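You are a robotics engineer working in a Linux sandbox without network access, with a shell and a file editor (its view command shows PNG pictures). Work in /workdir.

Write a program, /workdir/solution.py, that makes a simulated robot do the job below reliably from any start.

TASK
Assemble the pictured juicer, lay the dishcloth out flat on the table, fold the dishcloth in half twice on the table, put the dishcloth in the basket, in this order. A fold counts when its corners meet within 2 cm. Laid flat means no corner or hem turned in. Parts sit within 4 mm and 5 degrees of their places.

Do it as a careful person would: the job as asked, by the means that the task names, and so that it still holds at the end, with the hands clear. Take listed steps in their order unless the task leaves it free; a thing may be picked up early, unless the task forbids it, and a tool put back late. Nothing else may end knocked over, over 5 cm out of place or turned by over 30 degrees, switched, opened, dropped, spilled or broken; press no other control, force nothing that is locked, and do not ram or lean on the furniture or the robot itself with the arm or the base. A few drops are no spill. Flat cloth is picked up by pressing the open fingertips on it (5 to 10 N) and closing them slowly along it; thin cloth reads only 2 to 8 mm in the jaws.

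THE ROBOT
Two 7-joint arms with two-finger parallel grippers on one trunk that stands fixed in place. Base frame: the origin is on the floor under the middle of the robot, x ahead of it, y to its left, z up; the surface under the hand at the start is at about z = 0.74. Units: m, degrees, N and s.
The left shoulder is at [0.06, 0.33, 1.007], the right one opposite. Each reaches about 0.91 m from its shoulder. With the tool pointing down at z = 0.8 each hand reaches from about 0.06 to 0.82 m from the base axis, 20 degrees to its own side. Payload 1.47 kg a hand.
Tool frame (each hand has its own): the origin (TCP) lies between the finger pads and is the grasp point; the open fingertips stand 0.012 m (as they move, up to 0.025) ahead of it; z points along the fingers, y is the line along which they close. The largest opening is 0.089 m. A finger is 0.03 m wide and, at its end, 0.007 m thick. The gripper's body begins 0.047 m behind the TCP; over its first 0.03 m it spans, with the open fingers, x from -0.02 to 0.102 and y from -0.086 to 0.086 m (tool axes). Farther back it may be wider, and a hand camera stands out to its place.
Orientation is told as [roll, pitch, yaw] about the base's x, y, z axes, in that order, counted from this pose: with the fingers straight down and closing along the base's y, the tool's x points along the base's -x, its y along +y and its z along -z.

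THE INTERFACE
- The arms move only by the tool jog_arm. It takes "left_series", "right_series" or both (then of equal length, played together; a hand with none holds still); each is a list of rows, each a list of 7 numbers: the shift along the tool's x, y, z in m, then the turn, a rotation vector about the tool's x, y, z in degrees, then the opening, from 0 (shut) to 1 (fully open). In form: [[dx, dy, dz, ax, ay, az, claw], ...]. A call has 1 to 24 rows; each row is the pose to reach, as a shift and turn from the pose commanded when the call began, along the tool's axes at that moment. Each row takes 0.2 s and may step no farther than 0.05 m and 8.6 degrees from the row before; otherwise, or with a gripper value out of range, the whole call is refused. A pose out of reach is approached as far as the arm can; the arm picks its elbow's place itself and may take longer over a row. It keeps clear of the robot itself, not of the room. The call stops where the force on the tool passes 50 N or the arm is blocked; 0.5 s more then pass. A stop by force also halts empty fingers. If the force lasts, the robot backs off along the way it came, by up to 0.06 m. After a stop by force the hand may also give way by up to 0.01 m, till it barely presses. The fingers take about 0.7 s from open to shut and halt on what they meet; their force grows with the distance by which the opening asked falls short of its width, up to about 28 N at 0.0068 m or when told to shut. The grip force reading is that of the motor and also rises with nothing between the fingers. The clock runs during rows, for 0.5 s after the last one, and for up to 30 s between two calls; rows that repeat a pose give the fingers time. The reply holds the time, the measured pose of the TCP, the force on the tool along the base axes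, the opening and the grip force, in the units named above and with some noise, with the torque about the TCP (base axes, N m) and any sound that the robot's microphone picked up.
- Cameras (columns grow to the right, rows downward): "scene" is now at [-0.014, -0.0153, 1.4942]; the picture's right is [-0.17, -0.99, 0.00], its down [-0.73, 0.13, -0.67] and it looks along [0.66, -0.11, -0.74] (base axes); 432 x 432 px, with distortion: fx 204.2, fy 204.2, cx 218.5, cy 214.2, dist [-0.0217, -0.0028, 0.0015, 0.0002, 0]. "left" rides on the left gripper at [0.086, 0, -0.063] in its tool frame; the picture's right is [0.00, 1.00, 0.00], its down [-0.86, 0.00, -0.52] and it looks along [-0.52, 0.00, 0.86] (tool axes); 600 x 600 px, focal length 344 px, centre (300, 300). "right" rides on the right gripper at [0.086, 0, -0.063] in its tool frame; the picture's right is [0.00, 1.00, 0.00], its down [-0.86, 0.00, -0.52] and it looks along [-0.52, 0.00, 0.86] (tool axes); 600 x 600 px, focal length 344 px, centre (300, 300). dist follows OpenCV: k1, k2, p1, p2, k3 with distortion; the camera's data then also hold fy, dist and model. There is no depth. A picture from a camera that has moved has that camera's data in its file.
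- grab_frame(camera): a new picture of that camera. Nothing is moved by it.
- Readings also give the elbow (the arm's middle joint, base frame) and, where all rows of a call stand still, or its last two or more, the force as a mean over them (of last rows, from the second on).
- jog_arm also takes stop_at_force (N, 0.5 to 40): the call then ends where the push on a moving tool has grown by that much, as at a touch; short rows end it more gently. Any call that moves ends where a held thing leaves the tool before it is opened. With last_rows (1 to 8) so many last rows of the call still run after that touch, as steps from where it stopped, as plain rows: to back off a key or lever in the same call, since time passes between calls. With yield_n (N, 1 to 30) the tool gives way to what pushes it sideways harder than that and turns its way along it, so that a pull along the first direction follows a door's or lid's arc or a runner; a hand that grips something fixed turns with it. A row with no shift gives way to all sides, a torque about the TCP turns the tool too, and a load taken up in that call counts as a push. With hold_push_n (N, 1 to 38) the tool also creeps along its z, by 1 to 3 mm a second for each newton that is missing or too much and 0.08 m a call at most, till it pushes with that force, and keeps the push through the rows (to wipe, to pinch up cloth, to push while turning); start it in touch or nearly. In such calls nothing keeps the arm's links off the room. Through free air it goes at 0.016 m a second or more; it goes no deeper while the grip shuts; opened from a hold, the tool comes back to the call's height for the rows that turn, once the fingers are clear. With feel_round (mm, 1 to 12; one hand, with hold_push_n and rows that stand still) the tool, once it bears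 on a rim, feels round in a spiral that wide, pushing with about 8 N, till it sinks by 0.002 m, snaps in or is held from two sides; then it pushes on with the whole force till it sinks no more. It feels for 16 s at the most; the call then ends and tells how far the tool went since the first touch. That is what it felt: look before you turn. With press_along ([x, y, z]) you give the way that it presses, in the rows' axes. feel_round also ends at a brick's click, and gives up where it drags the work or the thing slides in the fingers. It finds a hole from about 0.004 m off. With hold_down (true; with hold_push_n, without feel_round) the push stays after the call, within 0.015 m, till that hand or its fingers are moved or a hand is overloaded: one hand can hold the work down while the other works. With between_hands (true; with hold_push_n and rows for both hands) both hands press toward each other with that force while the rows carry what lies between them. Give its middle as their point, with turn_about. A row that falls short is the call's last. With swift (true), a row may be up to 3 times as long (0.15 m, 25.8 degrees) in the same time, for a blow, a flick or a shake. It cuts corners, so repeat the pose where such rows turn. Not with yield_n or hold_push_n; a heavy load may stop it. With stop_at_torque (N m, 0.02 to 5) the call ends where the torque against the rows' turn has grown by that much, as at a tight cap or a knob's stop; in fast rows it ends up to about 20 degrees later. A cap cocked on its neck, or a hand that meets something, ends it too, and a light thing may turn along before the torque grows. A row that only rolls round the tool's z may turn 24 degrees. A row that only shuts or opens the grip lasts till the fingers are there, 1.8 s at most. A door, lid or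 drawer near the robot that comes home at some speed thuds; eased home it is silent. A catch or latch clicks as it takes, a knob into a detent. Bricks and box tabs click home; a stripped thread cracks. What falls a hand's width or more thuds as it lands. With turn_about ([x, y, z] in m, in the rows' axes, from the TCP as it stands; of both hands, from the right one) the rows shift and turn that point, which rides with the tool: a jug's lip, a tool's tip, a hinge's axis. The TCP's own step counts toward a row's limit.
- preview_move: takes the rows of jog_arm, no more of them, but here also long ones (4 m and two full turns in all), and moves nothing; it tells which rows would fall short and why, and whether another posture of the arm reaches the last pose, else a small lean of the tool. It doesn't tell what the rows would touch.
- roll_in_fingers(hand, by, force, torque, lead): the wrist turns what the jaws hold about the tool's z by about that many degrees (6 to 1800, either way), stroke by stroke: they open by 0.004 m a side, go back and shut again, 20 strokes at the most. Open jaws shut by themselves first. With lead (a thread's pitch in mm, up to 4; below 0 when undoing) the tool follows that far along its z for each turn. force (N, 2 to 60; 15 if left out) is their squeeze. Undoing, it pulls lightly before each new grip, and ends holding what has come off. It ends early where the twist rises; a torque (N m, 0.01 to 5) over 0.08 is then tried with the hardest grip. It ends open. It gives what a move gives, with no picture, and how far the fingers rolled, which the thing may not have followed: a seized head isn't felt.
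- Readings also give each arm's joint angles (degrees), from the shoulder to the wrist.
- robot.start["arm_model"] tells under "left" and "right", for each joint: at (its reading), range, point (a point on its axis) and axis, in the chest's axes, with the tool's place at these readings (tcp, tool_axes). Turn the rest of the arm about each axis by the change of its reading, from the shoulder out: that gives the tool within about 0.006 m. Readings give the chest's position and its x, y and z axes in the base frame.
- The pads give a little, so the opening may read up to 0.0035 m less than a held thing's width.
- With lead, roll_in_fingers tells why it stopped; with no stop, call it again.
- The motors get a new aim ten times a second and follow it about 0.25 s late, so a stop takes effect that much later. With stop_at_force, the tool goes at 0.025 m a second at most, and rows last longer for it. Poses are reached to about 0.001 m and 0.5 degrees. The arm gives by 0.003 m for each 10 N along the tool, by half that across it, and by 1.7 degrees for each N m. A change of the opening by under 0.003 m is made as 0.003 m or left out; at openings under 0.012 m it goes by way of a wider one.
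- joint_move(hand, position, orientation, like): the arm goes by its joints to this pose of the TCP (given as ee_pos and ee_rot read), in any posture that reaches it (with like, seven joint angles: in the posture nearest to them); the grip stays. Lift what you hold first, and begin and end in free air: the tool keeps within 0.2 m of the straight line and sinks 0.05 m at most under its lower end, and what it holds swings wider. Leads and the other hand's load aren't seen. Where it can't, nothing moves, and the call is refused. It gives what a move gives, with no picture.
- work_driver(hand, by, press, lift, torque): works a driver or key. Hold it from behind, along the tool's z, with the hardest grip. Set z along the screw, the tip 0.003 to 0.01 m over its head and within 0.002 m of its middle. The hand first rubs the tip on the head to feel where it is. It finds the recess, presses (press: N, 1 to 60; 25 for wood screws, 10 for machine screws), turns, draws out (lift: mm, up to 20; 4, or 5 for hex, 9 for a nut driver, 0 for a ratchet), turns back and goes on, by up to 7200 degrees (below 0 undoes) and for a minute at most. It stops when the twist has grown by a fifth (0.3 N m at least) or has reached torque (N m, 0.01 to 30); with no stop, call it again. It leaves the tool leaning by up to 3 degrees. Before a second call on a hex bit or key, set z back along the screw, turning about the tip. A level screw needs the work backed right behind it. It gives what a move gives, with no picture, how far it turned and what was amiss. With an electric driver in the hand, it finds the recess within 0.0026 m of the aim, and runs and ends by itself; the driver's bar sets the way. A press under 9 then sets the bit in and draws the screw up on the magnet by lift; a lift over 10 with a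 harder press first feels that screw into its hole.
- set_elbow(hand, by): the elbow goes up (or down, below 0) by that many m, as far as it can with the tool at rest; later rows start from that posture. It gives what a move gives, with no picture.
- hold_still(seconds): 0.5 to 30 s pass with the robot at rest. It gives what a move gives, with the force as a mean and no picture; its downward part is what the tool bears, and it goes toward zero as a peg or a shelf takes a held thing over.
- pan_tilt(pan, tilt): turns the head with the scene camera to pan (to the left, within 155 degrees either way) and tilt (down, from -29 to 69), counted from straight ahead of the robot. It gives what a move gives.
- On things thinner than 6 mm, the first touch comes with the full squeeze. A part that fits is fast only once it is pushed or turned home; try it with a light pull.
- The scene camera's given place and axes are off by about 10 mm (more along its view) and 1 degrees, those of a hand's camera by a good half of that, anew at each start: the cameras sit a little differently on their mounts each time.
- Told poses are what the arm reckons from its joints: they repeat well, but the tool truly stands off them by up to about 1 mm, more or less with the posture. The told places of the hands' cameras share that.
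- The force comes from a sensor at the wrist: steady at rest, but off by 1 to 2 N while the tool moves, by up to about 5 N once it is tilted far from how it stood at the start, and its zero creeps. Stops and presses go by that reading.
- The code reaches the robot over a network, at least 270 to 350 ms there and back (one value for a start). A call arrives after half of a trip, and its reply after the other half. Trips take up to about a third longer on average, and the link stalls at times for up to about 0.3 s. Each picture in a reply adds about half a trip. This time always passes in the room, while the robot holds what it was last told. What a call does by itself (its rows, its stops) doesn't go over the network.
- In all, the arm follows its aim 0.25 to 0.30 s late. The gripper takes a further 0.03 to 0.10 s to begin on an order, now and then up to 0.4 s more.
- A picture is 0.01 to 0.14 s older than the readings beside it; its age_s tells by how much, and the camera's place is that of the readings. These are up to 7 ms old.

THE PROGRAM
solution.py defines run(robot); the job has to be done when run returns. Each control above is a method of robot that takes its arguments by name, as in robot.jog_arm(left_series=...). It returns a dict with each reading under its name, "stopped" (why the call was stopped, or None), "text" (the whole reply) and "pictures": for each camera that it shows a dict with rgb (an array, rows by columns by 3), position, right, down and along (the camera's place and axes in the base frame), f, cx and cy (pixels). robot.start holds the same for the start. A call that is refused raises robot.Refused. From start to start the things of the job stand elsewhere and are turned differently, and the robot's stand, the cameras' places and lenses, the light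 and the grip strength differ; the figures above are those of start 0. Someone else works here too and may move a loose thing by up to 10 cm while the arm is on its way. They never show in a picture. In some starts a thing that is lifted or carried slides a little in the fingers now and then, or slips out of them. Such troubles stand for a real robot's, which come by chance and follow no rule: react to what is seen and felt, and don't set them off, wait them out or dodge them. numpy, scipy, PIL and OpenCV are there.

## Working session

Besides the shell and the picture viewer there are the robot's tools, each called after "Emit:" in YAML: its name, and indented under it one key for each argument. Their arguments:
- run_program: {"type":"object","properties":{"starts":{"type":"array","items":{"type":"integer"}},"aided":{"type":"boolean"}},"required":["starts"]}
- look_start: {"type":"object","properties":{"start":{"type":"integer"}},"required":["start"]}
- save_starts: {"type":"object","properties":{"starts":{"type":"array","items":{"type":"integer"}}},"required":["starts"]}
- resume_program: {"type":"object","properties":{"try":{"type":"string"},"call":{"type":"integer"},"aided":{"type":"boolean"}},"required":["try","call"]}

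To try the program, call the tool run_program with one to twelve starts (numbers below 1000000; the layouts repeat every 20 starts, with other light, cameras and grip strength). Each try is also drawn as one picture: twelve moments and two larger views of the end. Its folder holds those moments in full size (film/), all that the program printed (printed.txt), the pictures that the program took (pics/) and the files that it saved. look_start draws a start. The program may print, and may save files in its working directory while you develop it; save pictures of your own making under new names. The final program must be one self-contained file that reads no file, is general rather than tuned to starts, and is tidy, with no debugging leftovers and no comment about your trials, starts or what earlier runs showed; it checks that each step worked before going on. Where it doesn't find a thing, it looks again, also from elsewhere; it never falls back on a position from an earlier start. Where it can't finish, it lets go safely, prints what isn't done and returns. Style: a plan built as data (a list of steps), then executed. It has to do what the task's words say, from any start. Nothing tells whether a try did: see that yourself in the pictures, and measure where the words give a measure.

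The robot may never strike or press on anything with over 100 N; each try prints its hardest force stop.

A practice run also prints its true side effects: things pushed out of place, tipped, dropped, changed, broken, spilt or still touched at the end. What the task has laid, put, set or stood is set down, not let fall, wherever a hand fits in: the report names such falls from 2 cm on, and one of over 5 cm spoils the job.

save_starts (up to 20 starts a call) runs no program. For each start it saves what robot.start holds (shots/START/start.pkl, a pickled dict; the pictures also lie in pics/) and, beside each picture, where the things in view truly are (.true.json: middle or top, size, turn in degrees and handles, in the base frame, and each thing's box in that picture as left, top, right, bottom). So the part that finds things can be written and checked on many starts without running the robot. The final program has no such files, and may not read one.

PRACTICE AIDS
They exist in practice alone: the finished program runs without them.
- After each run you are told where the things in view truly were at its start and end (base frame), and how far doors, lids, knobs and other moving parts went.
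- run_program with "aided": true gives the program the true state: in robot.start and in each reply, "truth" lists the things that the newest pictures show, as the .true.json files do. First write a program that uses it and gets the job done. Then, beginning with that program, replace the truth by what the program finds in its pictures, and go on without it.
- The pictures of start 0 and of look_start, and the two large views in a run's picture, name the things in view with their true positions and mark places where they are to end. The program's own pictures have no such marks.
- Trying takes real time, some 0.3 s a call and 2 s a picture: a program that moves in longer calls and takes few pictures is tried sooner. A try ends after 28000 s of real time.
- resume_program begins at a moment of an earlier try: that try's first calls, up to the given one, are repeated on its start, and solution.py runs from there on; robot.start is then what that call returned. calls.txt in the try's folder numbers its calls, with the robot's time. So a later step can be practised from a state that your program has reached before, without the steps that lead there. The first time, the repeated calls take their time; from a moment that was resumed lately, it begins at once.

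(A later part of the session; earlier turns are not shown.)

View /workdir/v/m.png

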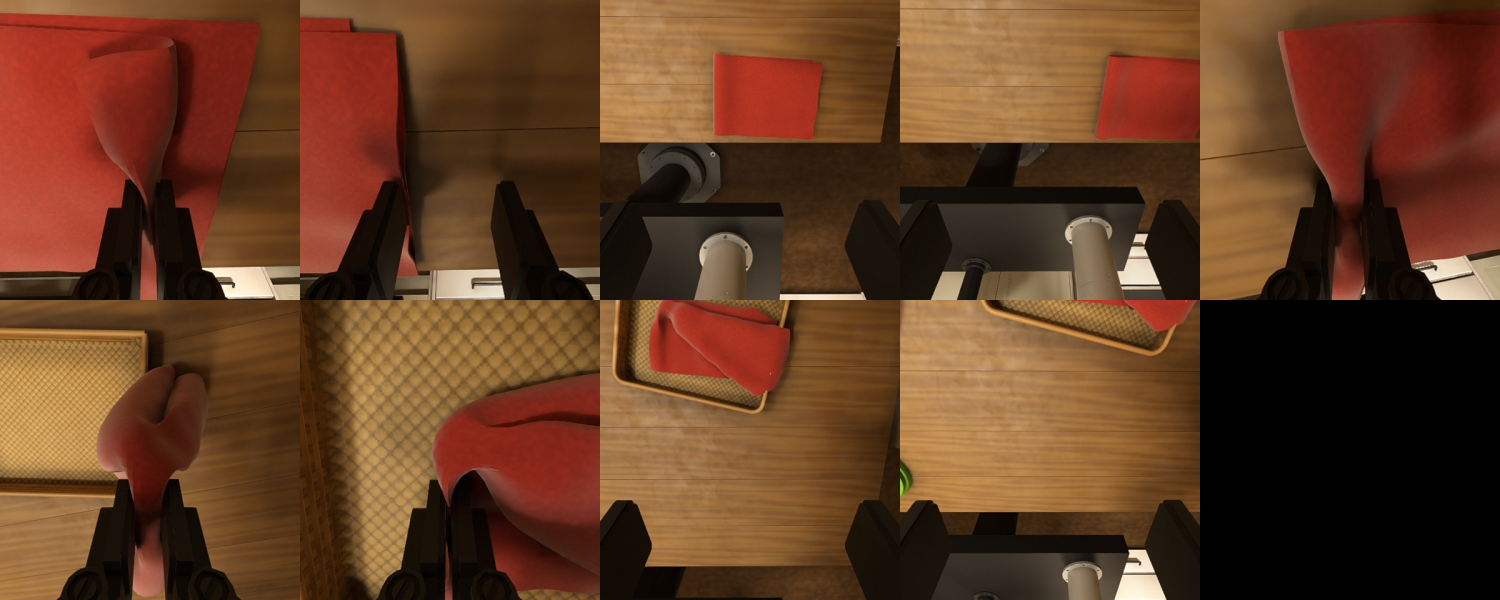

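```bash
cd /workdir && ls && wc -l src/*.py && cat src/a_base.py
```

```text
dev
pics
runs
shots
solution.py
src
start0
v
  508 src/a_base.py
  166 src/b_parts.py
  315 src/c_juicer.py
  135 src/d_outline.py
  360 src/e_cloth.py
 1484 total
"""Assemble the juicer, spread the dishcloth, fold it twice and lay it in the basket.

Lengths are in metres and angles in degrees, in the base frame.  A tool pose is the
vector [x, y, z, lean_x, lean_y, yaw]: the fingers point down, turned by yaw, and then
lean toward the level direction (lean_x, lean_y) by that vector's length.
"""
import itertools
import math
from dataclasses import dataclass, replace
from functools import cached_property

import cv2
import numpy as np
from scipy.ndimage import gaussian_filter1d
from scipy.optimize import least_squares, minimize
from scipy.spatial.transform import Rotation

TABLE = 0.74
HIGH = 1.12
FULL_OPENING = 0.0888
FINGER_WIDTH = 0.03
HANDS = ("left", "right")
UP = np.array([0.0, 0.0, 1.0])
FINGERS_DOWN = np.diag([-1.0, 1.0, -1.0])
CAMERA_PLACE = np.array([0.086, 0.0, -0.063])
CAMERA_PITCH = 31.1
CAMERA_AXES = np.array([[0, -0.856, -0.517], [1, 0, 0], [0, -0.517, 0.856]])
WRIST_REACH = (0.16, 0.637)
EXTRA_LEANS = sorted(range(-45, 64, 3), key=abs)


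class Trouble(Exception):
    """A step has not worked."""


# ---------------------------------------------------------------- geometry

def length(vector):
    return float(np.linalg.norm(vector))


def unit(vector):
    return np.asarray(vector, float) / (length(vector) + 1e-12)


def toward(angle):
    return np.array([math.cos(math.radians(angle)), math.sin(math.radians(angle))])


def bearing(vector):
    return math.degrees(math.atan2(vector[1], vector[0]))


def across(vector):
    """A level vector turned to the left by a right angle."""
    return np.array([-vector[1], vector[0]])


def wrap(angle, span=360.0):
    return (angle + span / 2) % span - span / 2


def turn(vector):
    return Rotation.from_rotvec(np.radians(vector)).as_matrix()


def pose(xy, z, yaw, lean=(0.0, 0.0)):
    return np.array([xy[0], xy[1], z, lean[0], lean[1], yaw], float)


def shifted(start, xy=(0.0, 0.0), z=0.0):
    return start + pose(xy, z, 0.0)


def at_height(start, z):
    return shifted(start, z=z - start[2])


def axes_of(tool):
    """The tool's x, y and z as columns."""
    return turn([tool[4], -tool[3], 0.0]) @ turn(UP * tool[5]) @ FINGERS_DOWN


def pose_of(position, axes):
    lean = unit(axes[:2, 2]) * math.degrees(math.acos(np.clip(-axes[2, 2], -1, 1)))
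    upright = turn([-lean[1], lean[0], 0.0]) @ axes
    return pose(position, position[2], bearing(-upright[:, 0]), lean)


def tip_ahead(opening):
    """How far the fingertips stand ahead of the tool's origin."""
    return float(np.interp(opening, [0, 0.036, 0.058, 0.075, FULL_OPENING],
                           [0.0257, 0.025, 0.0215, 0.017, 0.012]))


def finger_points(opening):
    """Points on the outside of each finger, in the tool's axes."""
    return np.array([[(x * FINGER_WIDTH / 2, side * (opening / 2 + thick), tip_ahead(opening) - back)
                      for x in (-1, 0, 1)
                      for back, thick in ((0, 0), (0, 0.007), (0.02, 0.012), (0.04, 0.024), (0.059, 0.042),
                                          (0.059, 0))] for side in (-1, 1)])


def tips_at(xy, z, yaw, lean=(0.0, 0.0), opening=0.0):
    """The tool pose that puts the middle between the fingertips at this place."""
    tool = pose(xy, z, yaw, lean)
    tool[:3] -= tip_ahead(opening) * axes_of(tool)[:, 2]
    return tool


def viewpoint(target, distance, yaw, slant=0.0):
    """The tool pose whose camera looks at a point, this far slanted from the vertical."""
    tool = pose(target, target[2], yaw, toward(yaw) * (slant - CAMERA_PITCH))
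    tool[:3] -= axes_of(tool) @ (CAMERA_PLACE + distance * CAMERA_AXES[:, 2])
    return tool


# ---------------------------------------------------------------- pictures

def ramp(value, low, high):
    return np.clip((value - low) / (high - low), 0, 1)


class View:
    """A picture, with its camera's place corrected by the fitted mount."""

    def __init__(self, picture, mount=np.zeros(6), cast=(0.0, 0.0), opening=FULL_OPENING):
        told = np.column_stack([picture["right"], picture["down"], picture["along"]])
        self.place = picture["position"] + told @ mount[:3]
        self.axes = told @ turn(mount[3:])
        self.focal = np.array([picture["f"], picture.get("fy", picture["f"])])
        self.centre = np.array([picture["cx"], picture["cy"]]) - 0.5
        self.rgb = np.ascontiguousarray(picture["rgb"])
        self.cast = cast
        self.fingers = picture["position"] + (finger_points(opening) - CAMERA_PLACE) @ CAMERA_AXES @ told.T
        if picture.get("dist") is not None:
            lens = np.diag([*self.focal, 1.0])
            lens[:2, 2] = self.centre
            self.rgb = cv2.undistort(self.rgb, lens, np.array(picture["dist"], float))

    def pixels(self, points):
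        seen = (points - self.place) @ self.axes
        return seen[..., :2] / np.maximum(seen[..., 2:], 1e-3) * self.focal + self.centre

    def rays(self, pixels):
        flat = (np.asarray(pixels, float) - self.centre) / self.focal
        return np.concatenate([flat, np.ones_like(flat[..., :1])], -1) @ self.axes.T

    def sample(self, image, points):
        """The values of an image of this view where the points appear, zero outside."""
        pixels = self.pixels(points).astype(np.float32)
        values = cv2.remap(image, pixels.reshape(-1, *pixels.shape[-2:]), None, cv2.INTER_LINEAR)
        return values.reshape(pixels.shape[:-1] + image.shape[2:])

    @cached_property
    def light(self):
        return np.log(cv2.GaussianBlur(self.rgb.astype(np.float32), (0, 0), 0.8) + 6)

    @cached_property
    def edges(self):
        return edge_field(self.light, 0.04)

    @cached_property
    def unhidden(self):
        """One where the room shows, zero on the fingers and the gripper's body."""
        hidden = np.zeros(self.rgb.shape[:2], np.float32)
        hidden[-50:] = 1
        for finger in self.pixels(self.fingers).astype(np.int32):
            cv2.fillConvexPoly(hidden, cv2.convexHull(finger), 1)
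        return 1 - cv2.dilate(hidden, np.ones((25, 25)))

    @cached_property
    def tint(self):
        """Red over green and green over blue, as logarithms, without the colour cast."""
        red, green, blue = cv2.split(self.light)
        return red - green - self.cast[0], green - blue - self.cast[1]

    @cached_property
    def colours(self):
        """For each colour, how surely each pixel has it."""
        warm, gold = self.tint
        lit = ramp(self.light.max(2), 3.3, 3.7)
        ranges = {
            "green": ramp(warm, 0.05, -0.08) * ramp(gold, 0.2, 0.35),
            "yellow": ramp(warm, 0.0, 0.08) * ramp(gold - 1.43 * warm, 0.25, 0.5),
            "orange": ramp(warm, 0.5, 0.62) * ramp(gold - 0.5 * warm, -0.1, 0.05),
            "red": ramp(warm - gold, 0.1, 0.34),
            "wicker": ramp(gold - warm, 0.2, 0.36) * ramp(warm, 0.12, 0.22),
            "pale": ramp(np.hypot(warm - 0.08, gold - 0.14), 0.3, 0.2),
            "wood": ramp(np.hypot(warm - 0.4, gold - 0.57), 0.3, 0.2),
        }
        return {name: (share * lit).astype(np.float32) for name, share in ranges.items()}


def edge_field(light, faint):
    """Cosine and sine of twice the edges' normal angle, weighted by their distinctness."""
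    gx = cv2.Sobel(light, cv2.CV_32F, 1, 0, scale=0.125)
    gy = cv2.Sobel(light, cv2.CV_32F, 0, 1, scale=0.125)
    xx, yy, xy = (gx * gx).sum(2), (gy * gy).sum(2), (gx * gy).sum(2)
    size = np.sqrt(xx + yy) + 1e-6
    return np.dstack([xx - yy, 2 * xy]) / (size * (size + faint))[..., None]


def colour_cast(pictures):
    """How far the camera shifts the tint of the wooden top."""
    tints = np.concatenate([np.dstack(View(picture).tint)[:360:4, ::4].reshape(-1, 2) for picture in pictures])
    wood = tints[(tints[:, 0] > 0.18) & (tints[:, 0] < 0.6) & (tints[:, 1] > 0.32)]
    return tuple(float(shift) for shift in np.median(wood, 0) - (0.42, 0.6))


def fit_mount(pictures):
    """The shift and turn of a hand's camera that make the rays of common features meet."""
    views = [View(picture) for picture in pictures]
    sift, features = cv2.SIFT_create(nfeatures=1500, contrastThreshold=0.02), []
    for view in views:
        grey = cv2.cvtColor(view.rgb, cv2.COLOR_RGB2GRAY)
        lit = cv2.erode((cv2.blur(grey, (5, 5)) > 30).astype(np.uint8), np.ones((9, 9), np.uint8))
        keys, marks = sift.detectAndCompute(grey, lit)
        if len(keys) > 10:
            rays = view.rays(np.array([key.pt for key in keys]) - 0.25) @ view.axes
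            features.append((view, rays, np.sqrt(marks / marks.sum(1, keepdims=True))))
    pairs = [((a[0].place, b[0].place), (a[0].axes, b[0].axes), (a[1][m.queryIdx], b[1][m.trainIdx]))
             for a, b in itertools.combinations(features, 2)
             for m, second in cv2.BFMatcher().knnMatch(a[2], b[2], k=2)
             if m.distance < 0.8 * second.distance]
    if len(pairs) < 60:
        raise Trouble("the camera shows too little to be calibrated")
    places, axes, rays = (np.array(column) for column in zip(*pairs))

    def meet(mount):
        origin = places + axes @ mount[:3]
        way = np.einsum("npab,npb->npa", axes @ turn(mount[3:]), rays)
        base, normal = origin[:, 1] - origin[:, 0], np.cross(way[:, 0], way[:, 1])
        size = np.linalg.norm(normal, axis=1) + 1e-9
        depth = (np.cross(base, way[:, 1]) * normal).sum(1) / size ** 2
        return (base * normal).sum(1) / size, origin[:, 0, 2] + depth * way[:, 0, 2], size

    mount, spread = np.zeros(6), np.array([0.005] * 3 + [0.6] * 3)
    for gate in (0.025, 0.008, 0.003, 0.0015):
        miss, height, size = meet(mount)
        good = (abs(miss) < gate) & (height > TABLE - 0.04) & (height < TABLE + 0.3) & (size > 0.05)
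        mount = least_squares(lambda m: np.r_[meet(m)[0][good], 0.0005 * m / spread], mount,
                              loss="soft_l1", f_scale=gate / 4, x_scale=spread).x
    return mount


class Map:
    """A level grid of points; rows run along x and columns along y."""

    def __init__(self, centre, half, step):
        self.step = step
        self.origin = np.asarray(centre[:2], float) - half
        counts = np.ceil(2 * np.broadcast_to(half, 2) / step).astype(int) + 1
        self.xy = self.origin + step * np.moveaxis(np.indices(counts), 0, -1)

    def of(self, view, image, z):
        return view.sample(image, np.dstack([self.xy, np.full(self.xy.shape[:2], z)]))

    def peak(self, image):
        return self.xy[np.unravel_index(np.argmax(image), image.shape)]


# ---------------------------------------------------------------- the robot

class Arm:
    """The kinematics of one arm."""

    def __init__(self, start, hand):
        model = start["arm_model"][hand]
        chest, origin = np.array(start["chest axes"]).T, np.array(start["chest position"])
        self.sign = 1 if hand == "left" else -1
        self.angles = np.array(model["at"], float)
        self.low, self.high = np.array(model["range"], float).T
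        self.points = np.array(model["point"]) @ chest.T + origin
        self.hinges = np.array([unit(chest @ axis) for axis in model["axis"]])
        self.tcp = chest @ model["tcp"] + origin
        self.axes = Rotation.from_matrix(chest @ np.array(model["tool_axes"]).T).as_matrix()
        wrist = (self.tcp - self.points[5]) @ self.axes
        self.wrist_back, self.wrist_aside = wrist[2], length(wrist[:2])

    def heading(self, xy):
        return bearing(np.asarray(xy[:2]) - self.points[0, :2])

    def roll(self, tool):
        """How far the wrist is rolled from the middle of its range."""
        return wrap(tool[5] - self.heading(tool) - 180)

    def strain(self, tool):
        """By how much the wrist would be too far from the shoulder, or too near to it."""
        hand = (tool[:3] - self.points[0]) @ axes_of(tool)
        span = math.hypot(hand[2] - self.wrist_back, length(hand[:2]) - self.wrist_aside)
        return max(span - WRIST_REACH[1], WRIST_REACH[0] - span, 0.0)

    def leaning(self, xy, z, yaw, lean=(0.0, 0.0), opening=0.0):
        """The pose with the fingertips at a place, leaning as much more as the reach needs."""
        outward = toward(self.heading(xy))
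        tools = [tips_at(xy, z, yaw, lean + extra * outward, opening) for extra in EXTRA_LEANS]
        return min(tools, key=self.strain)

    def nearest(self, tool):
        """The pose itself, or the nearest one toward the shoulder that does not stretch the arm."""
        inward = -0.01 * toward(self.heading(tool))
        return min((shifted(tool, count * inward) for count in range(20)), key=self.strain)

    def arc(self, start, end):
        """Poses that lead round the shoulder from one pose to another."""
        shoulder, ends = self.points[0, :2], []
        for tool in (start, end):
            ends.append([length(tool[:2] - shoulder), self.heading(tool), *tool[2:5], self.roll(tool)])
        count = 1 + int(abs(ends[1][1] - ends[0][1]) / 25)
        return [pose(shoulder + radius * toward(heading), z, heading + 180 + roll, lean)
                for radius, heading, z, *lean, roll in np.linspace(*ends, count + 1)[1:]]

    def solve(self, tool, margin=2.0, elbow_out=0.0):
        """Joint angles for a pose with the elbow up and this far outward, or None if out of reach."""
        angles = np.array([-self.sign * self.heading(tool), 10, 0, 110, 0, 60,
                           np.clip(self.sign * self.roll(tool), -165, 165)], float)
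        angles += elbow_out * np.array([-300, 200, 350, 0, -200, 0, 0])
        wanted, outward = axes_of(tool), np.r_[toward(self.heading(tool) + 90 * self.sign), 0]
        for count in range(70):
            axes, shift, points, hinges = np.eye(3), np.zeros(3), [], []
            for point, hinge, step in zip(self.points, self.hinges,
                                          turn(self.hinges * (angles - self.angles)[:, None])):
                points.append(axes @ point + shift)
                hinges.append(axes @ hinge)
                axes = axes @ step
                shift = points[-1] - axes @ point
            tcp = axes @ self.tcp + shift
            twist = Rotation.from_matrix(wanted @ (axes @ self.axes).T).as_rotvec()
            miss = np.r_[tool[:3] - tcp, 0.3 * twist]
            if count > 12 and length(miss) < 5e-4:
                return angles
            jacobian = np.vstack([np.cross(hinges, tcp - np.array(points)).T, 0.3 * np.array(hinges).T])
            inverse = jacobian.T @ np.linalg.inv(jacobian @ jacobian.T + 4e-4 * np.eye(6))
            change = np.degrees(inverse @ miss)
            if count < 40:
                wish = -angles * [0, 0, 0.3, 0, 0.1, 0, 0]
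                if elbow_out:
                    sway = np.cross(hinges[:3], points[3] - np.array(points[:3])) @ outward
                    wish = np.r_[1500 * sway * (elbow_out - outward @ (points[3] - points[0])), np.zeros(4)]
                change += (np.eye(7) - inverse @ jacobian) @ wish
            change *= min(1, 17 / (abs(change).max() + 1e-9))
            angles = np.clip(angles + change, self.low + margin, self.high - margin)
        return None


class Body:
    """The robot, moved by poses in the base frame."""

    def __init__(self, robot):
        self.robot, self.reading = robot, robot.start
        self.arms = {hand: Arm(robot.start, hand) for hand in HANDS}
        self.opening = {hand: self.width(hand) for hand in HANDS}
        self.aim = {hand: self.tool(hand) for hand in HANDS}
        self.cameras = {}

    def tool(self, hand):
        """The measured pose, with its yaw counted along the wrist's range."""
        arm = self.arms[hand]
        axes = Rotation.from_euler("xyz", self.reading[hand + "_ee_rot"], degrees=True).as_matrix()
        tool = pose_of(np.array(self.reading[hand + "_ee_pos"], float), axes @ FINGERS_DOWN)
        rough = arm.heading(tool) + 180 + arm.sign * self.reading[hand + "_joint angles"][6]
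        tool[5] = rough + wrap(tool[5] - rough)
        return tool

    def width(self, hand):
        return self.reading[hand + "_grip_width"]

    def force(self, hand):
        return np.array(self.reading.get(hand + "_mean force", self.reading[hand + "_wrist_force"]))

    def heard_click(self):
        return any(sound in str(self.reading.get("heard")) for sound in ("snap", "click"))

    def reaches(self, hand, *tools):
        arm = self.arms[hand]
        return all(abs(arm.roll(tool)) < 165 and arm.solve(tool, 4.0) is not None for tool in tools)

    def rows(self, ways, step):
        """Cut the ways into rows that the hands play together."""
        rows = {hand: [np.r_[self.aim[hand], self.opening[hand]]] for hand in ways}
        for goals in zip(*ways.values()):
            spans = {}
            for hand, goal in zip(ways, goals):
                arm, last = self.arms[hand], rows[hand][-1]
                span = np.r_[goal, last[6]][:7] - last
                span[5] = wrap(span[5])
                if abs(span[5]) > 20:
                    span[5] = arm.heading(goal) + 180 + arm.roll(goal) - last[5]
                spans[hand] = span
            count = max(math.ceil(max(length(span[:3]) / step, (length(span[3:5]) + abs(span[5])) / 8.4, 1))
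                        for span in spans.values())
            for hand, span in spans.items():
                rows[hand] += list(np.linspace(rows[hand][-1], rows[hand][-1] + span, count + 1)[1:])
        return {hand: series[1:] for hand, series in rows.items()}

    def follow(self, ways, step=0.04, wait=0, **options):
        """Lead the hands through equally many poses each; tell whether they were stopped.

        A seventh number in a pose is the opening to reach with it.
        """
        rows = {hand: series + series[-1:] * wait for hand, series in self.rows(ways, step).items()}
        for first in range(0, max(map(len, rows.values())), 24):
            series = {}
            for hand in ways:
                base, axes = self.aim[hand], axes_of(self.aim[hand])
                series[hand + "_series"] = [
                    [*((row[:3] - base[:3]) @ axes).tolist(),
                     *Rotation.from_matrix(axes.T @ axes_of(row)).as_rotvec(degrees=True).tolist(),
                     float(np.clip(row[6] / FULL_OPENING, 0, 1))] for row in rows[hand][first:first + 24]]
            self.reading = self.robot.jog_arm(**series, **options)
            for hand in ways:
                self.note_end(hand, rows[hand][first:first + 24], options)
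            if self.halted():
                break
        return self.halted()

    def halted(self):
        return bool(self.reading["stopped"]) or "out of reach" in self.reading["text"]

    def note_end(self, hand, rows, options=()):
        """Keep track of the commanded pose, which the next call's rows count from."""
        tool, end = self.tool(hand), rows[-1].copy()
        if self.halted():
            way = np.array([np.r_[self.aim[hand], self.opening[hand]], *rows])
            way = np.linspace(way[:-1], way[1:], 50, axis=1).reshape(-1, 7)[::-1]
            end = way[np.argmin(np.linalg.norm((way[:, :6] - tool) * [1, 1, 1, 0.001, 0.001, 0.001], axis=1))]
        unloaded = tool[:3] - 0.0003 * self.force(hand) * (length(self.force(hand)) > 3)
        if "feel_round" in options:
            end[:3] = unloaded
        elif "hold_push_n" in options:
            along = axes_of(end)[:, 2]
            end[:3] += along * (along @ (unloaded - end[:3]))
        if length(end[:3] - unloaded) > 0.004 or length(end[3:6] - tool[3:]) > 3:
            end[:6] = np.r_[unloaded, tool[3:]]
        self.aim[hand], self.opening[hand] = end[:6], end[6]

    def move(self, hand, *goals, **options):
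        return self.follow({hand: goals}, **options)

    def settle(self, hand, goal):
        """Go to a pose in free air and take up what is left of the miss."""
        self.move(hand, goal, wait=1)
        for _ in range(2):
            miss = self.tool(hand)[:3] - goal[:3]
            if length(miss) < 0.0009:
                break
            self.aim[hand][:3] += 0.7 * miss
            self.move(hand, goal, wait=1)

    def grip(self, hand, opening, rows=1):
        openings = np.linspace(self.opening[hand], opening, rows + 1)[1:]
        self.move(hand, *(np.r_[self.aim[hand], each] for each in openings), wait=2)

    def rise(self, hand, z=HIGH):
        tool = self.aim[hand]
        if tool[2] < z - 0.01:
            self.move(hand, at_height(tool, min(z, tool[2] + 0.05)), self.arms[hand].nearest(at_height(tool, z)))

    def swing(self, hand, goal, elbow_out=0.0):
        """Go by the joints, high above the table, into the posture with the elbow up."""
        self.rise(hand, min(HIGH, goal[2]))
        angles = self.arms[hand].solve(goal, elbow_out=elbow_out)
        if angles is None:
            raise Trouble(f"the {hand} hand cannot reach a pose")
        told = Rotation.from_matrix(axes_of(goal) @ FINGERS_DOWN).as_euler("xyz", degrees=True)
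        try:
            self.reading = self.robot.joint_move(hand=hand, position=goal[:3].tolist(),
                                                 orientation=told.tolist(), like=angles.tolist())
        except self.robot.Refused:
            self.move(hand, goal)
        else:
            self.aim[hand] = self.tool(hand)
            self.note_end(hand, [np.r_[goal[:5], self.aim[hand][5] + wrap(goal[5] - self.aim[hand][5]),
                                       self.opening[hand]]])

    def travel(self, hand, goal, level, opening=None):
        """Take a hand to a pose by way of a height that clears what is in between."""
        arm = self.arms[hand]
        start, end = (arm.nearest(at_height(tool, max(level, tool[2]))) for tool in (self.aim[hand], goal))
        way = [start, start] if self.aim[hand][2] < level - 0.005 else []
        way += arm.arc(start, end)
        way[-1] = np.r_[end, self.opening[hand] if opening is None else opening]
        if self.move(hand, *way, goal):
            self.swing(hand, arm.nearest(at_height(goal, max(goal[2], level + 0.08))))
            if self.move(hand, np.r_[goal, way[-1][6]]):
                raise Trouble(f"the {hand} hand is held up on its way")

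    def park(self, hand):
        self.swing(hand, pose((0.3, 0.55 * self.arms[hand].sign), HIGH, 180))

    def picture(self, camera):
        return self.robot.grab_frame(camera=camera)["pictures"][camera]

    def look(self, hand):
        return View(self.picture(hand), *self.cameras[hand], self.width(hand))

    def survey(self, hand, viewpoints):
        """Pictures from several poses; the first survey also calibrates the camera."""
        pictures = []
        for tool in viewpoints:
            self.swing(hand, tool)
            if self.opening[hand] < FULL_OPENING - 0.004:
                self.grip(hand, FULL_OPENING)
            pictures.append(self.picture(hand))
        if hand not in self.cameras:
            self.cameras[hand] = fit_mount(pictures), colour_cast(pictures)
        return [View(picture, *self.cameras[hand]) for picture in pictures]
```

```bash
cd /workdir && cat src/e_cloth.py
```

```text
# ---------------------------------------------------------------- handling the cloth

PINCH_OPENING = 0.042
PINCH_FORCE = 8
PINCH_PITCHES = (0, 6, -6, 12, -12, 18, -18)
PINCH_DEPTHS = (-0.005, 0.002)
CORNER_INSETS = (0.011, 0.024, 0.04, 0.055)
FLAP = PINCH_OPENING + PINCH_DEPTHS[0]
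JUICER_SHAPE = ((0.095, TABLE + 0.11), (0.068, TABLE + 0.15), (0.03, TABLE + 0.18))
HANG_HEIGHT = TABLE + 0.39


class Slip(Trouble):
    """The cloth has left a hand."""


@dataclass(frozen=True)
class Pinch:
    """The open hand's pose on a hem, the way into the cloth, and the hem's spot beside the fingers."""
    tool: np.ndarray
    inward: np.ndarray
    hem: np.ndarray

    @property
    def place(self):
        """Where the inner finger stands, and so where the fingers meet."""
        return tips_of(self.tool, PINCH_OPENING)[:2] + PINCH_OPENING / 2 * self.inward


def tips_of(tool, opening=0.0):
    """A tool's pose, moved to the middle between its fingertips."""
    return tool + np.r_[tip_ahead(opening) * axes_of(tool)[:, 2], 0, 0, 0]


def laying_curve(drop, room, power=1.4):
    """How far back and how high a hand passes so that hanging cloth comes to lie behind it.

    What `room` there is beyond the cloth's `drop` goes into drawing it along, first and last.
    """
    angles, last = np.linspace(0, math.pi / 2, 15), np.clip((room - drop) / 2, 0, 0.025)
    run = min(room, drop)
    curve = np.c_[last + run * (1 - np.sin(angles) ** (2 / power)), (drop - 0.02) * np.cos(angles) ** (2 / power)]
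    return np.vstack([(room, curve[0, 1]), curve, (0, 0)])


class Cloth:
    """The dishcloth, its basket, and both hands' work on them."""

    def __init__(self, body, juicer):
        self.body, self.juicer = body, juicer
        self.outline = self.basket = self.edge = None
        self.pinches = {}

    # Looking

    def search(self):
        """Find the cloth, the basket and the table's edge from high above."""
        self.body.park("left")
        views = survey(self.body, "right", CLOTH_SURVEY)
        self.basket = find_basket(views, (0.75, -0.3), (0.22, 0.25))
        self.edge = table_edge(views)
        self.outline = Outline(views, (0.45, -0.3), step=0.002)

    def look(self):
        """Measure the cloth's outline from two sides, with the left hand out of the way."""
        body = self.body
        if body.aim["left"][1] < 0.3:
            body.park("left")
        for _ in range(3):
            stations = [viewpoint(np.r_[self.outline.centre + (-0.1, aside), TABLE], 0.46, 180, slant)
                        for aside, slant in ((-0.08, 15), (0.08, 31))]
            self.outline = Outline(body.survey("right", map(body.arms["right"].nearest, stations)),
                                   self.outline.centre)
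            log("look", SPY.outline(self.outline))
            if self.outline.whole:
                return self.outline
        raise Trouble("the dishcloth is not to be seen as a whole")

    def corner_below(self, hand, corner):
        """A corner as the hovering hand sees it, or None if it is no longer about there."""
        try:
            near = Outline([self.body.look(hand)], corner.place, half=0.1).corners
        except Trouble:
            return None
        seen = min(near, key=lambda each: length(each.place - corner.place))
        log("below", hand, corner.place, seen.place, round(seen.quality, 2), SPY.cloth())
        if length(seen.place - corner.place) > 0.04 or seen.onward @ corner.onward < 0.7:
            return None
        return seen

    # Pinching

    def clearance(self, tool, opening):
        """The hand's distance from the juicer and the basket."""
        points = hand_points(tool, opening)
        radial = np.linalg.norm(points[:, :2] - self.juicer.seen[STAND].foot[:2], axis=1)
        gaps = [np.maximum(radial - radius, points[:, 2] - top) for radius, top in JUICER_SHAPE]
        gaps.append(np.maximum(self.basket.distance(points[:, :2]), points[:, 2] - BASKET_RIM - 0.005))
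        return float(np.min(gaps))

    def plan_pinch(self, hand, spots, inward, yaw, depth, tilt=2):
        """The first pinch at these spots of a hem that the hand has room and reach for, or None.

        The outer finger stands at least `depth` inside the hem, and the yaw is near the given one.
        """
        arm, yaw = self.body.arms[hand], yaw + wrap(bearing(across(inward)) - yaw, 180)
        for deeper, spot, pitch in itertools.product((0, 0.01, 0.02), spots, PINCH_PITCHES):
            tool = tips_at(spot + (depth + deeper + PINCH_OPENING / 2) * inward,
                           TABLE + FINGER_WIDTH / 2 * abs(toward(pitch)[1]), yaw,
                           pitch * toward(yaw) + tilt * inward, PINCH_OPENING)
            if (self.clearance(tool, PINCH_OPENING) > 0.004 and not arm.strain(tool)
                    and not arm.strain(shifted(tool, z=0.08)) and self.body.reaches(hand, tool)):
                return Pinch(tool, inward, spot)
        return None

    def plan_corner(self, hand, corner, yaw, depth=PINCH_DEPTHS[0]):
        """The pinch on that side of a corner which runs most nearly along the yaw, or None."""
        hem, side = sorted((corner.onward, corner.backward), key=lambda way: -abs(way @ toward(yaw)))
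        return self.plan_pinch(hand, [corner.place + inset * hem for inset in CORNER_INSETS],
                               across(hem) * np.sign(across(hem) @ side), yaw, depth)

    def hover(self, hand, pinch, elbow_out=0.0):
        body, level = self.body, self.juicer.level()
        if elbow_out:
            body.swing(hand, body.arms[hand].nearest(at_height(pinch.tool, level + 0.05)), elbow_out)
        body.travel(hand, shifted(pinch.tool, z=0.08), level, PINCH_OPENING)

    def rub(self, hand, tool, shifts, openings, force):
        """Press the fingertips on the table while they shift and change their opening."""
        self.body.move(hand, *(np.r_[shifted(tool, shift), opening] for shift, opening in zip(shifts, openings)),
                       wait=2, hold_push_n=force, press_along=(-UP @ axes_of(tool)).tolist())

    def pinch(self, hand, pinch):
        """Press the open fingertips on the cloth and draw the outer one in; tell whether they hold it."""
        body, shares = self.body, np.r_[np.zeros(7), np.linspace(0, 1, 12)]
        body.move(hand, shifted(pinch.tool, z=0.04), shifted(pinch.tool, z=0.012), step=0.02)
        self.rub(hand, body.aim[hand], np.outer(shares, PINCH_OPENING / 2 * pinch.inward),
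                 PINCH_OPENING * (1 - shares), PINCH_FORCE)
        lifted = shifted(pinch.tool, PINCH_OPENING / 2 * pinch.inward, 0.012)
        for _ in range(2):
            if not body.move(hand, np.r_[lifted, 0], wait=1):
                break
        log("pinched", hand, body.width(hand), SPY.cloth())
        self.pinches[hand] = pinch
        if not self.holds(hand):
            body.grip(hand, PINCH_OPENING)
            body.move(hand, shifted(pinch.tool, z=0.08))
        return self.holds(hand)

    def holds(self, hand):
        return self.body.opening[hand] == 0 and 0.0007 < self.body.width(hand) < 0.02

    def take_corner(self, hand, corner, yaw, elbow_out=0.0):
        """Look at a corner from close by and pinch it; tell whether the hand holds it."""
        pinch = self.plan_corner(hand, corner, yaw)
        if pinch:
            self.hover(hand, pinch, elbow_out)
        for depth in PINCH_DEPTHS:
            corner = pinch and self.corner_below(hand, corner)
            pinch = corner and self.plan_corner(hand, corner, yaw, depth)
            if pinch and self.pinch(hand, pinch):
                return True
        return False

    # Carrying

    def tips(self, hand):
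        return tips_of(self.body.aim[hand])

    def holding_pose(self, hand, tips):
        return self.body.arms[hand].leaning(tips[:2], tips[2], tips[5], tips[3:5])

    def carry(self, ways, **options):
        """Lead the fingertips that hold the cloth through poses."""
        self.body.follow({hand: [self.holding_pose(hand, tips) for tips in way] for hand, way in ways.items()},
                         **options)
        if not all(map(self.holds, ways)) or "left the tool" in str(self.body.reading["stopped"]):
            raise Slip("the dishcloth has slipped from a hand")

    def hem_ways(self, span, direction, middles):
        """Both hands' ways as they hold a hem that runs in a direction; one behind the other, they lean apart."""
        ways = {"left": [], "right": []}
        for *middle, z in middles:
            apart = ramp(direction, -90, -20) * ramp(z, TABLE + 0.06, TABLE + 0.28)
            near, far = (middle + side * span / 2 * toward(direction) for side in (-1, 1))
            ways["left"].append(pose(near, z, direction + 180, (0, -60 * apart * ramp(-near[1], 0.02, 0.35))))
            ways["right"].append(pose(far, z, direction + 180, (15 * apart, 30 * apart)))
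        return ways

    def smooth_out(self, hands):
        """Let go by pressing on the table and pushing the hem out again with the outer finger."""
        body, shares, ways = self.body, np.r_[np.zeros(4), np.linspace(0, 1, 12)], {}
        for hand in hands:
            pinch, tool = self.pinches[hand], body.aim[hand]
            outward = -toward(bearing(pinch.inward) + tool[5] - pinch.tool[5])
            ways[hand] = [np.r_[shifted(tool, share * PINCH_OPENING / 2 * outward), share * PINCH_OPENING]
                          for share in shares]
        body.follow(ways, wait=1, hold_push_n=4)
        log("opened", SPY.cloth())
        body.follow({hand: [shifted(body.aim[hand], z=0.06)] for hand in hands}, step=0.015)
        log("released", SPY.cloth())

    def put_down(self):
        """Trail what the hands still hold onto the table, and let go of it."""
        body, holding = self.body, list(filter(self.holds, HANDS))
        for hand in HANDS:
            if hand not in holding:
                body.grip(hand, PINCH_OPENING)
                body.park(hand)
        ways = {hand: [at_height(self.tips(hand), TABLE + 0.006) * [1, 1, 1, 0, 0, 1]] for hand in holding}
        if len(holding) == 1 and self.tips(*holding)[2] > TABLE + 0.15:
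            end = self.place() + (0.15, -0.03)
            ways[holding[0]] = [pose(end - (0, back), TABLE + 0.006 + up, 180) for back, up in laying_curve(0.36, 0.36)]
        if holding:
            self.carry(ways, step=0.03)
            self.smooth_out(holding)

    # Spreading

    def place(self):
        """The near left corner of the place where the cloth is to lie."""
        return np.array([self.edge + 0.022, min(self.juicer.seen[STAND].foot[1] - 0.125, -0.1)])

    def best_side(self):
        """The two corners that most surely share a hem, the left hand's first."""
        corners = self.outline.corners

        def merit(pair):
            apart = length(pair[0].place - pair[1].place)
            return pair[0].quality * pair[1].quality * ramp(apart, 0.13, 0.2) * ramp(apart, 0.45, 0.41)
        return sorted(max(zip(corners, corners[1:] + corners[:1]), key=merit),
                      key=lambda corner: corner.place @ toward(-45))

    def span(self):
        return length(self.tips("right")[:3] - self.tips("left")[:3])

    def tension(self):
        """How hard the hem pulls the hands together."""
        self.body.reading = self.body.robot.hold_still(seconds=0.5)
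        return (self.body.force("left") - self.body.force("right")) @ unit(
            self.tips("right")[:3] - self.tips("left")[:3]) / 2

    def hang(self, direction):
        """Lift the cloth by both hands and draw its hem taut; tell how far apart they are."""
        middle, span = np.r_[self.place() + (0.17, -0.12), HANG_HEIGHT], min(self.span() - 0.01, 0.3)
        self.carry({hand: [at_height(self.tips(hand), TABLE + 0.1), *way]
                    for hand, way in self.hem_ways(span, direction, [middle]).items()}, step=0.03, wait=3)
        slack = self.tension()
        log("hung", span, slack, SPY.cloth())
        for _ in range(5):
            self.carry(self.hem_ways(0.42, direction, [middle]), stop_at_force=3, step=0.01)
            pull = self.tension() - slack
            log("stretched", self.span(), pull, SPY.cloth())
            if pull > 1 or self.span() > 0.41:
                break
        return self.span() - pull / 600

    def shake_out(self):
        """Take the cloth by the two best corners, let it hang and lay it down again."""
        left, right = self.best_side()
        direction = bearing(right.place - left.place)
        if not self.take_corner("right", right, direction + 180, elbow_out=0.18):
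            return
        self.carry({"right": [pose(self.tips("right"), TABLE + 0.03, self.tips("right")[5], (0, 30))]})
        if not self.take_corner("left", left, direction + 180):
            return self.put_down()
        span = self.hang(np.clip(direction, -90, -20))
        direction, way, (long, wide) = ((0, toward(90), CLOTH_SIZE) if span < 0.31
                                        else (-90, toward(180), CLOTH_SIZE[::-1]))
        end = np.r_[self.place() + wide / 2 * toward(direction) - FLAP * way, TABLE + 0.006]
        for room in np.arange(long + 0.05, long - 0.15, -0.01):
            middles = [end + np.r_[-back * way, up] for back, up in laying_curve(long - FLAP, room)]
            ways = self.hem_ways(span, direction, [middles[0] + 0.04 * UP, *middles])
            if not self.body.arms["left"].strain(self.holding_pose("left", ways["left"][0])):
                break
        self.carry({hand: way[:1] for hand, way in ways.items()}, step=0.03, wait=4)
        log("over", room, SPY.cloth())
        self.carry({hand: way[1:] for hand, way in ways.items()}, step=0.045)
        log("laid", SPY.cloth())
        self.smooth_out(HANDS)

    # Folding

    def wipe_out(self, hands, height):
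        """Let go of a hem that has been turned over, and stroke it flat with the outer finger."""
        body, ways = self.body, {}
        for hand in hands:
            pinch, tool = self.pinches[hand], body.aim[hand]
            onward = toward(bearing(pinch.inward) + tool[5] - pinch.tool[5])
            opened = shifted(tool, PINCH_OPENING / 2 * onward)
            flap = length(pinch.place - pinch.hem)
            ways[hand] = [np.r_[opened, PINCH_OPENING], shifted(opened, (flap + 0.016) * onward)]
        body.follow(ways, step=0.004)
        log("opened", SPY.cloth())
        SPY.snap()
        body.follow({hand: [shifted(body.aim[hand], z=0.06)] for hand in hands}, step=0.02)
        log("released", SPY.cloth())

    def fold_over(self, targets, height):
        """Carry the pinched spots of a hem over to their targets and let them go at this height."""
        ways = {}
        for hand, target in targets.items():
            pinch, start = self.pinches[hand], self.tips(hand)
            end = pose(target - (pinch.place - pinch.hem), TABLE + height, start[5])
            arch = 0.36 * length(end[:2] - start[:2])
            ways[hand] = [shifted(start + (end - start) * (1 - math.cos(angle)) / 2, z=arch * math.sin(angle))
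                          for angle in np.linspace(0, math.pi, 15)[1:]]
        self.carry(ways, step=0.02, wait=1)
        log("over", SPY.cloth())
        SPY.snap()
        self.wipe_out(targets, height)

    def fold_lengthwise(self):
        """Fold the far hem onto the near one with both hands."""
        near_left, near_right, far_right, far_left = self.outline.quad
        targets = {}
        for hand, corner, partner in (("right", far_right, near_right), ("left", far_left, near_left)):
            if not self.take_corner(hand, corner, 90):
                return self.put_down()
            pinch = self.pinches[hand]
            along = across(pinch.inward)
            targets[hand] = partner.place + along * (along @ (pinch.hem - corner.place))
        self.fold_over(targets, 0.008)

    def fold_across(self):
        """Fold the left end onto the right one with the right hand."""
        near_left, near_right, far_right, far_left = (corner.place for corner in self.outline.quad)
        spot, target = (near_left + far_left) / 2, (near_right + far_right) / 2
        pinch = self.plan_pinch("right", [spot], unit(target - spot), 180, PINCH_DEPTHS[0], tilt=7)
        self.hover("right", pinch)
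        if self.pinch("right", pinch):
            self.fold_over({"right": target}, 0.014)

    # Stowing

    def stow(self):
        """Take the folded cloth by its last fold and lay it in the basket."""
        near_left, near_right, far_right, far_left = (corner.place for corner in self.outline.quad)
        spot, other = (near_left + far_left) / 2, (near_right + far_right) / 2
        pinch = self.plan_pinch("right", [spot], unit(other - spot), 180, PINCH_DEPTHS[0], tilt=9)
        self.hover("right", pinch)
        if not self.pinch("right", pinch):
            return
        SPY.snap()
        way, drop = toward(self.basket.yaw + 180), length(other - pinch.place)
        end = self.basket.centre + way * (drop - CLOTH_SIZE[0] / 4) - 0.005 * toward(0)
        start, yaw = self.tips("right"), bearing(way) + 90
        lifting = [pose(start[:2] + back * pinch.inward, start[2] + up, start[5])
                   for back, up in laying_curve(drop, drop - 0.02)[::-1]]
        laying = [pose(end - back * way, BASKET_FLOOR + 0.014 + up, yaw) for back, up in laying_curve(drop, drop + 0.04)]
        high = BASKET_RIM + drop + 0.02
        self.carry({"right": [*lifting, at_height(lifting[-1], high), at_height(laying[0], high)]}, step=0.02, wait=3)
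        log("over", SPY.cloth())
        SPY.snap()
        self.carry({"right": laying}, step=0.02)
        log("over", SPY.cloth())
        SPY.snap()
        self.smooth_out(["right"])
```

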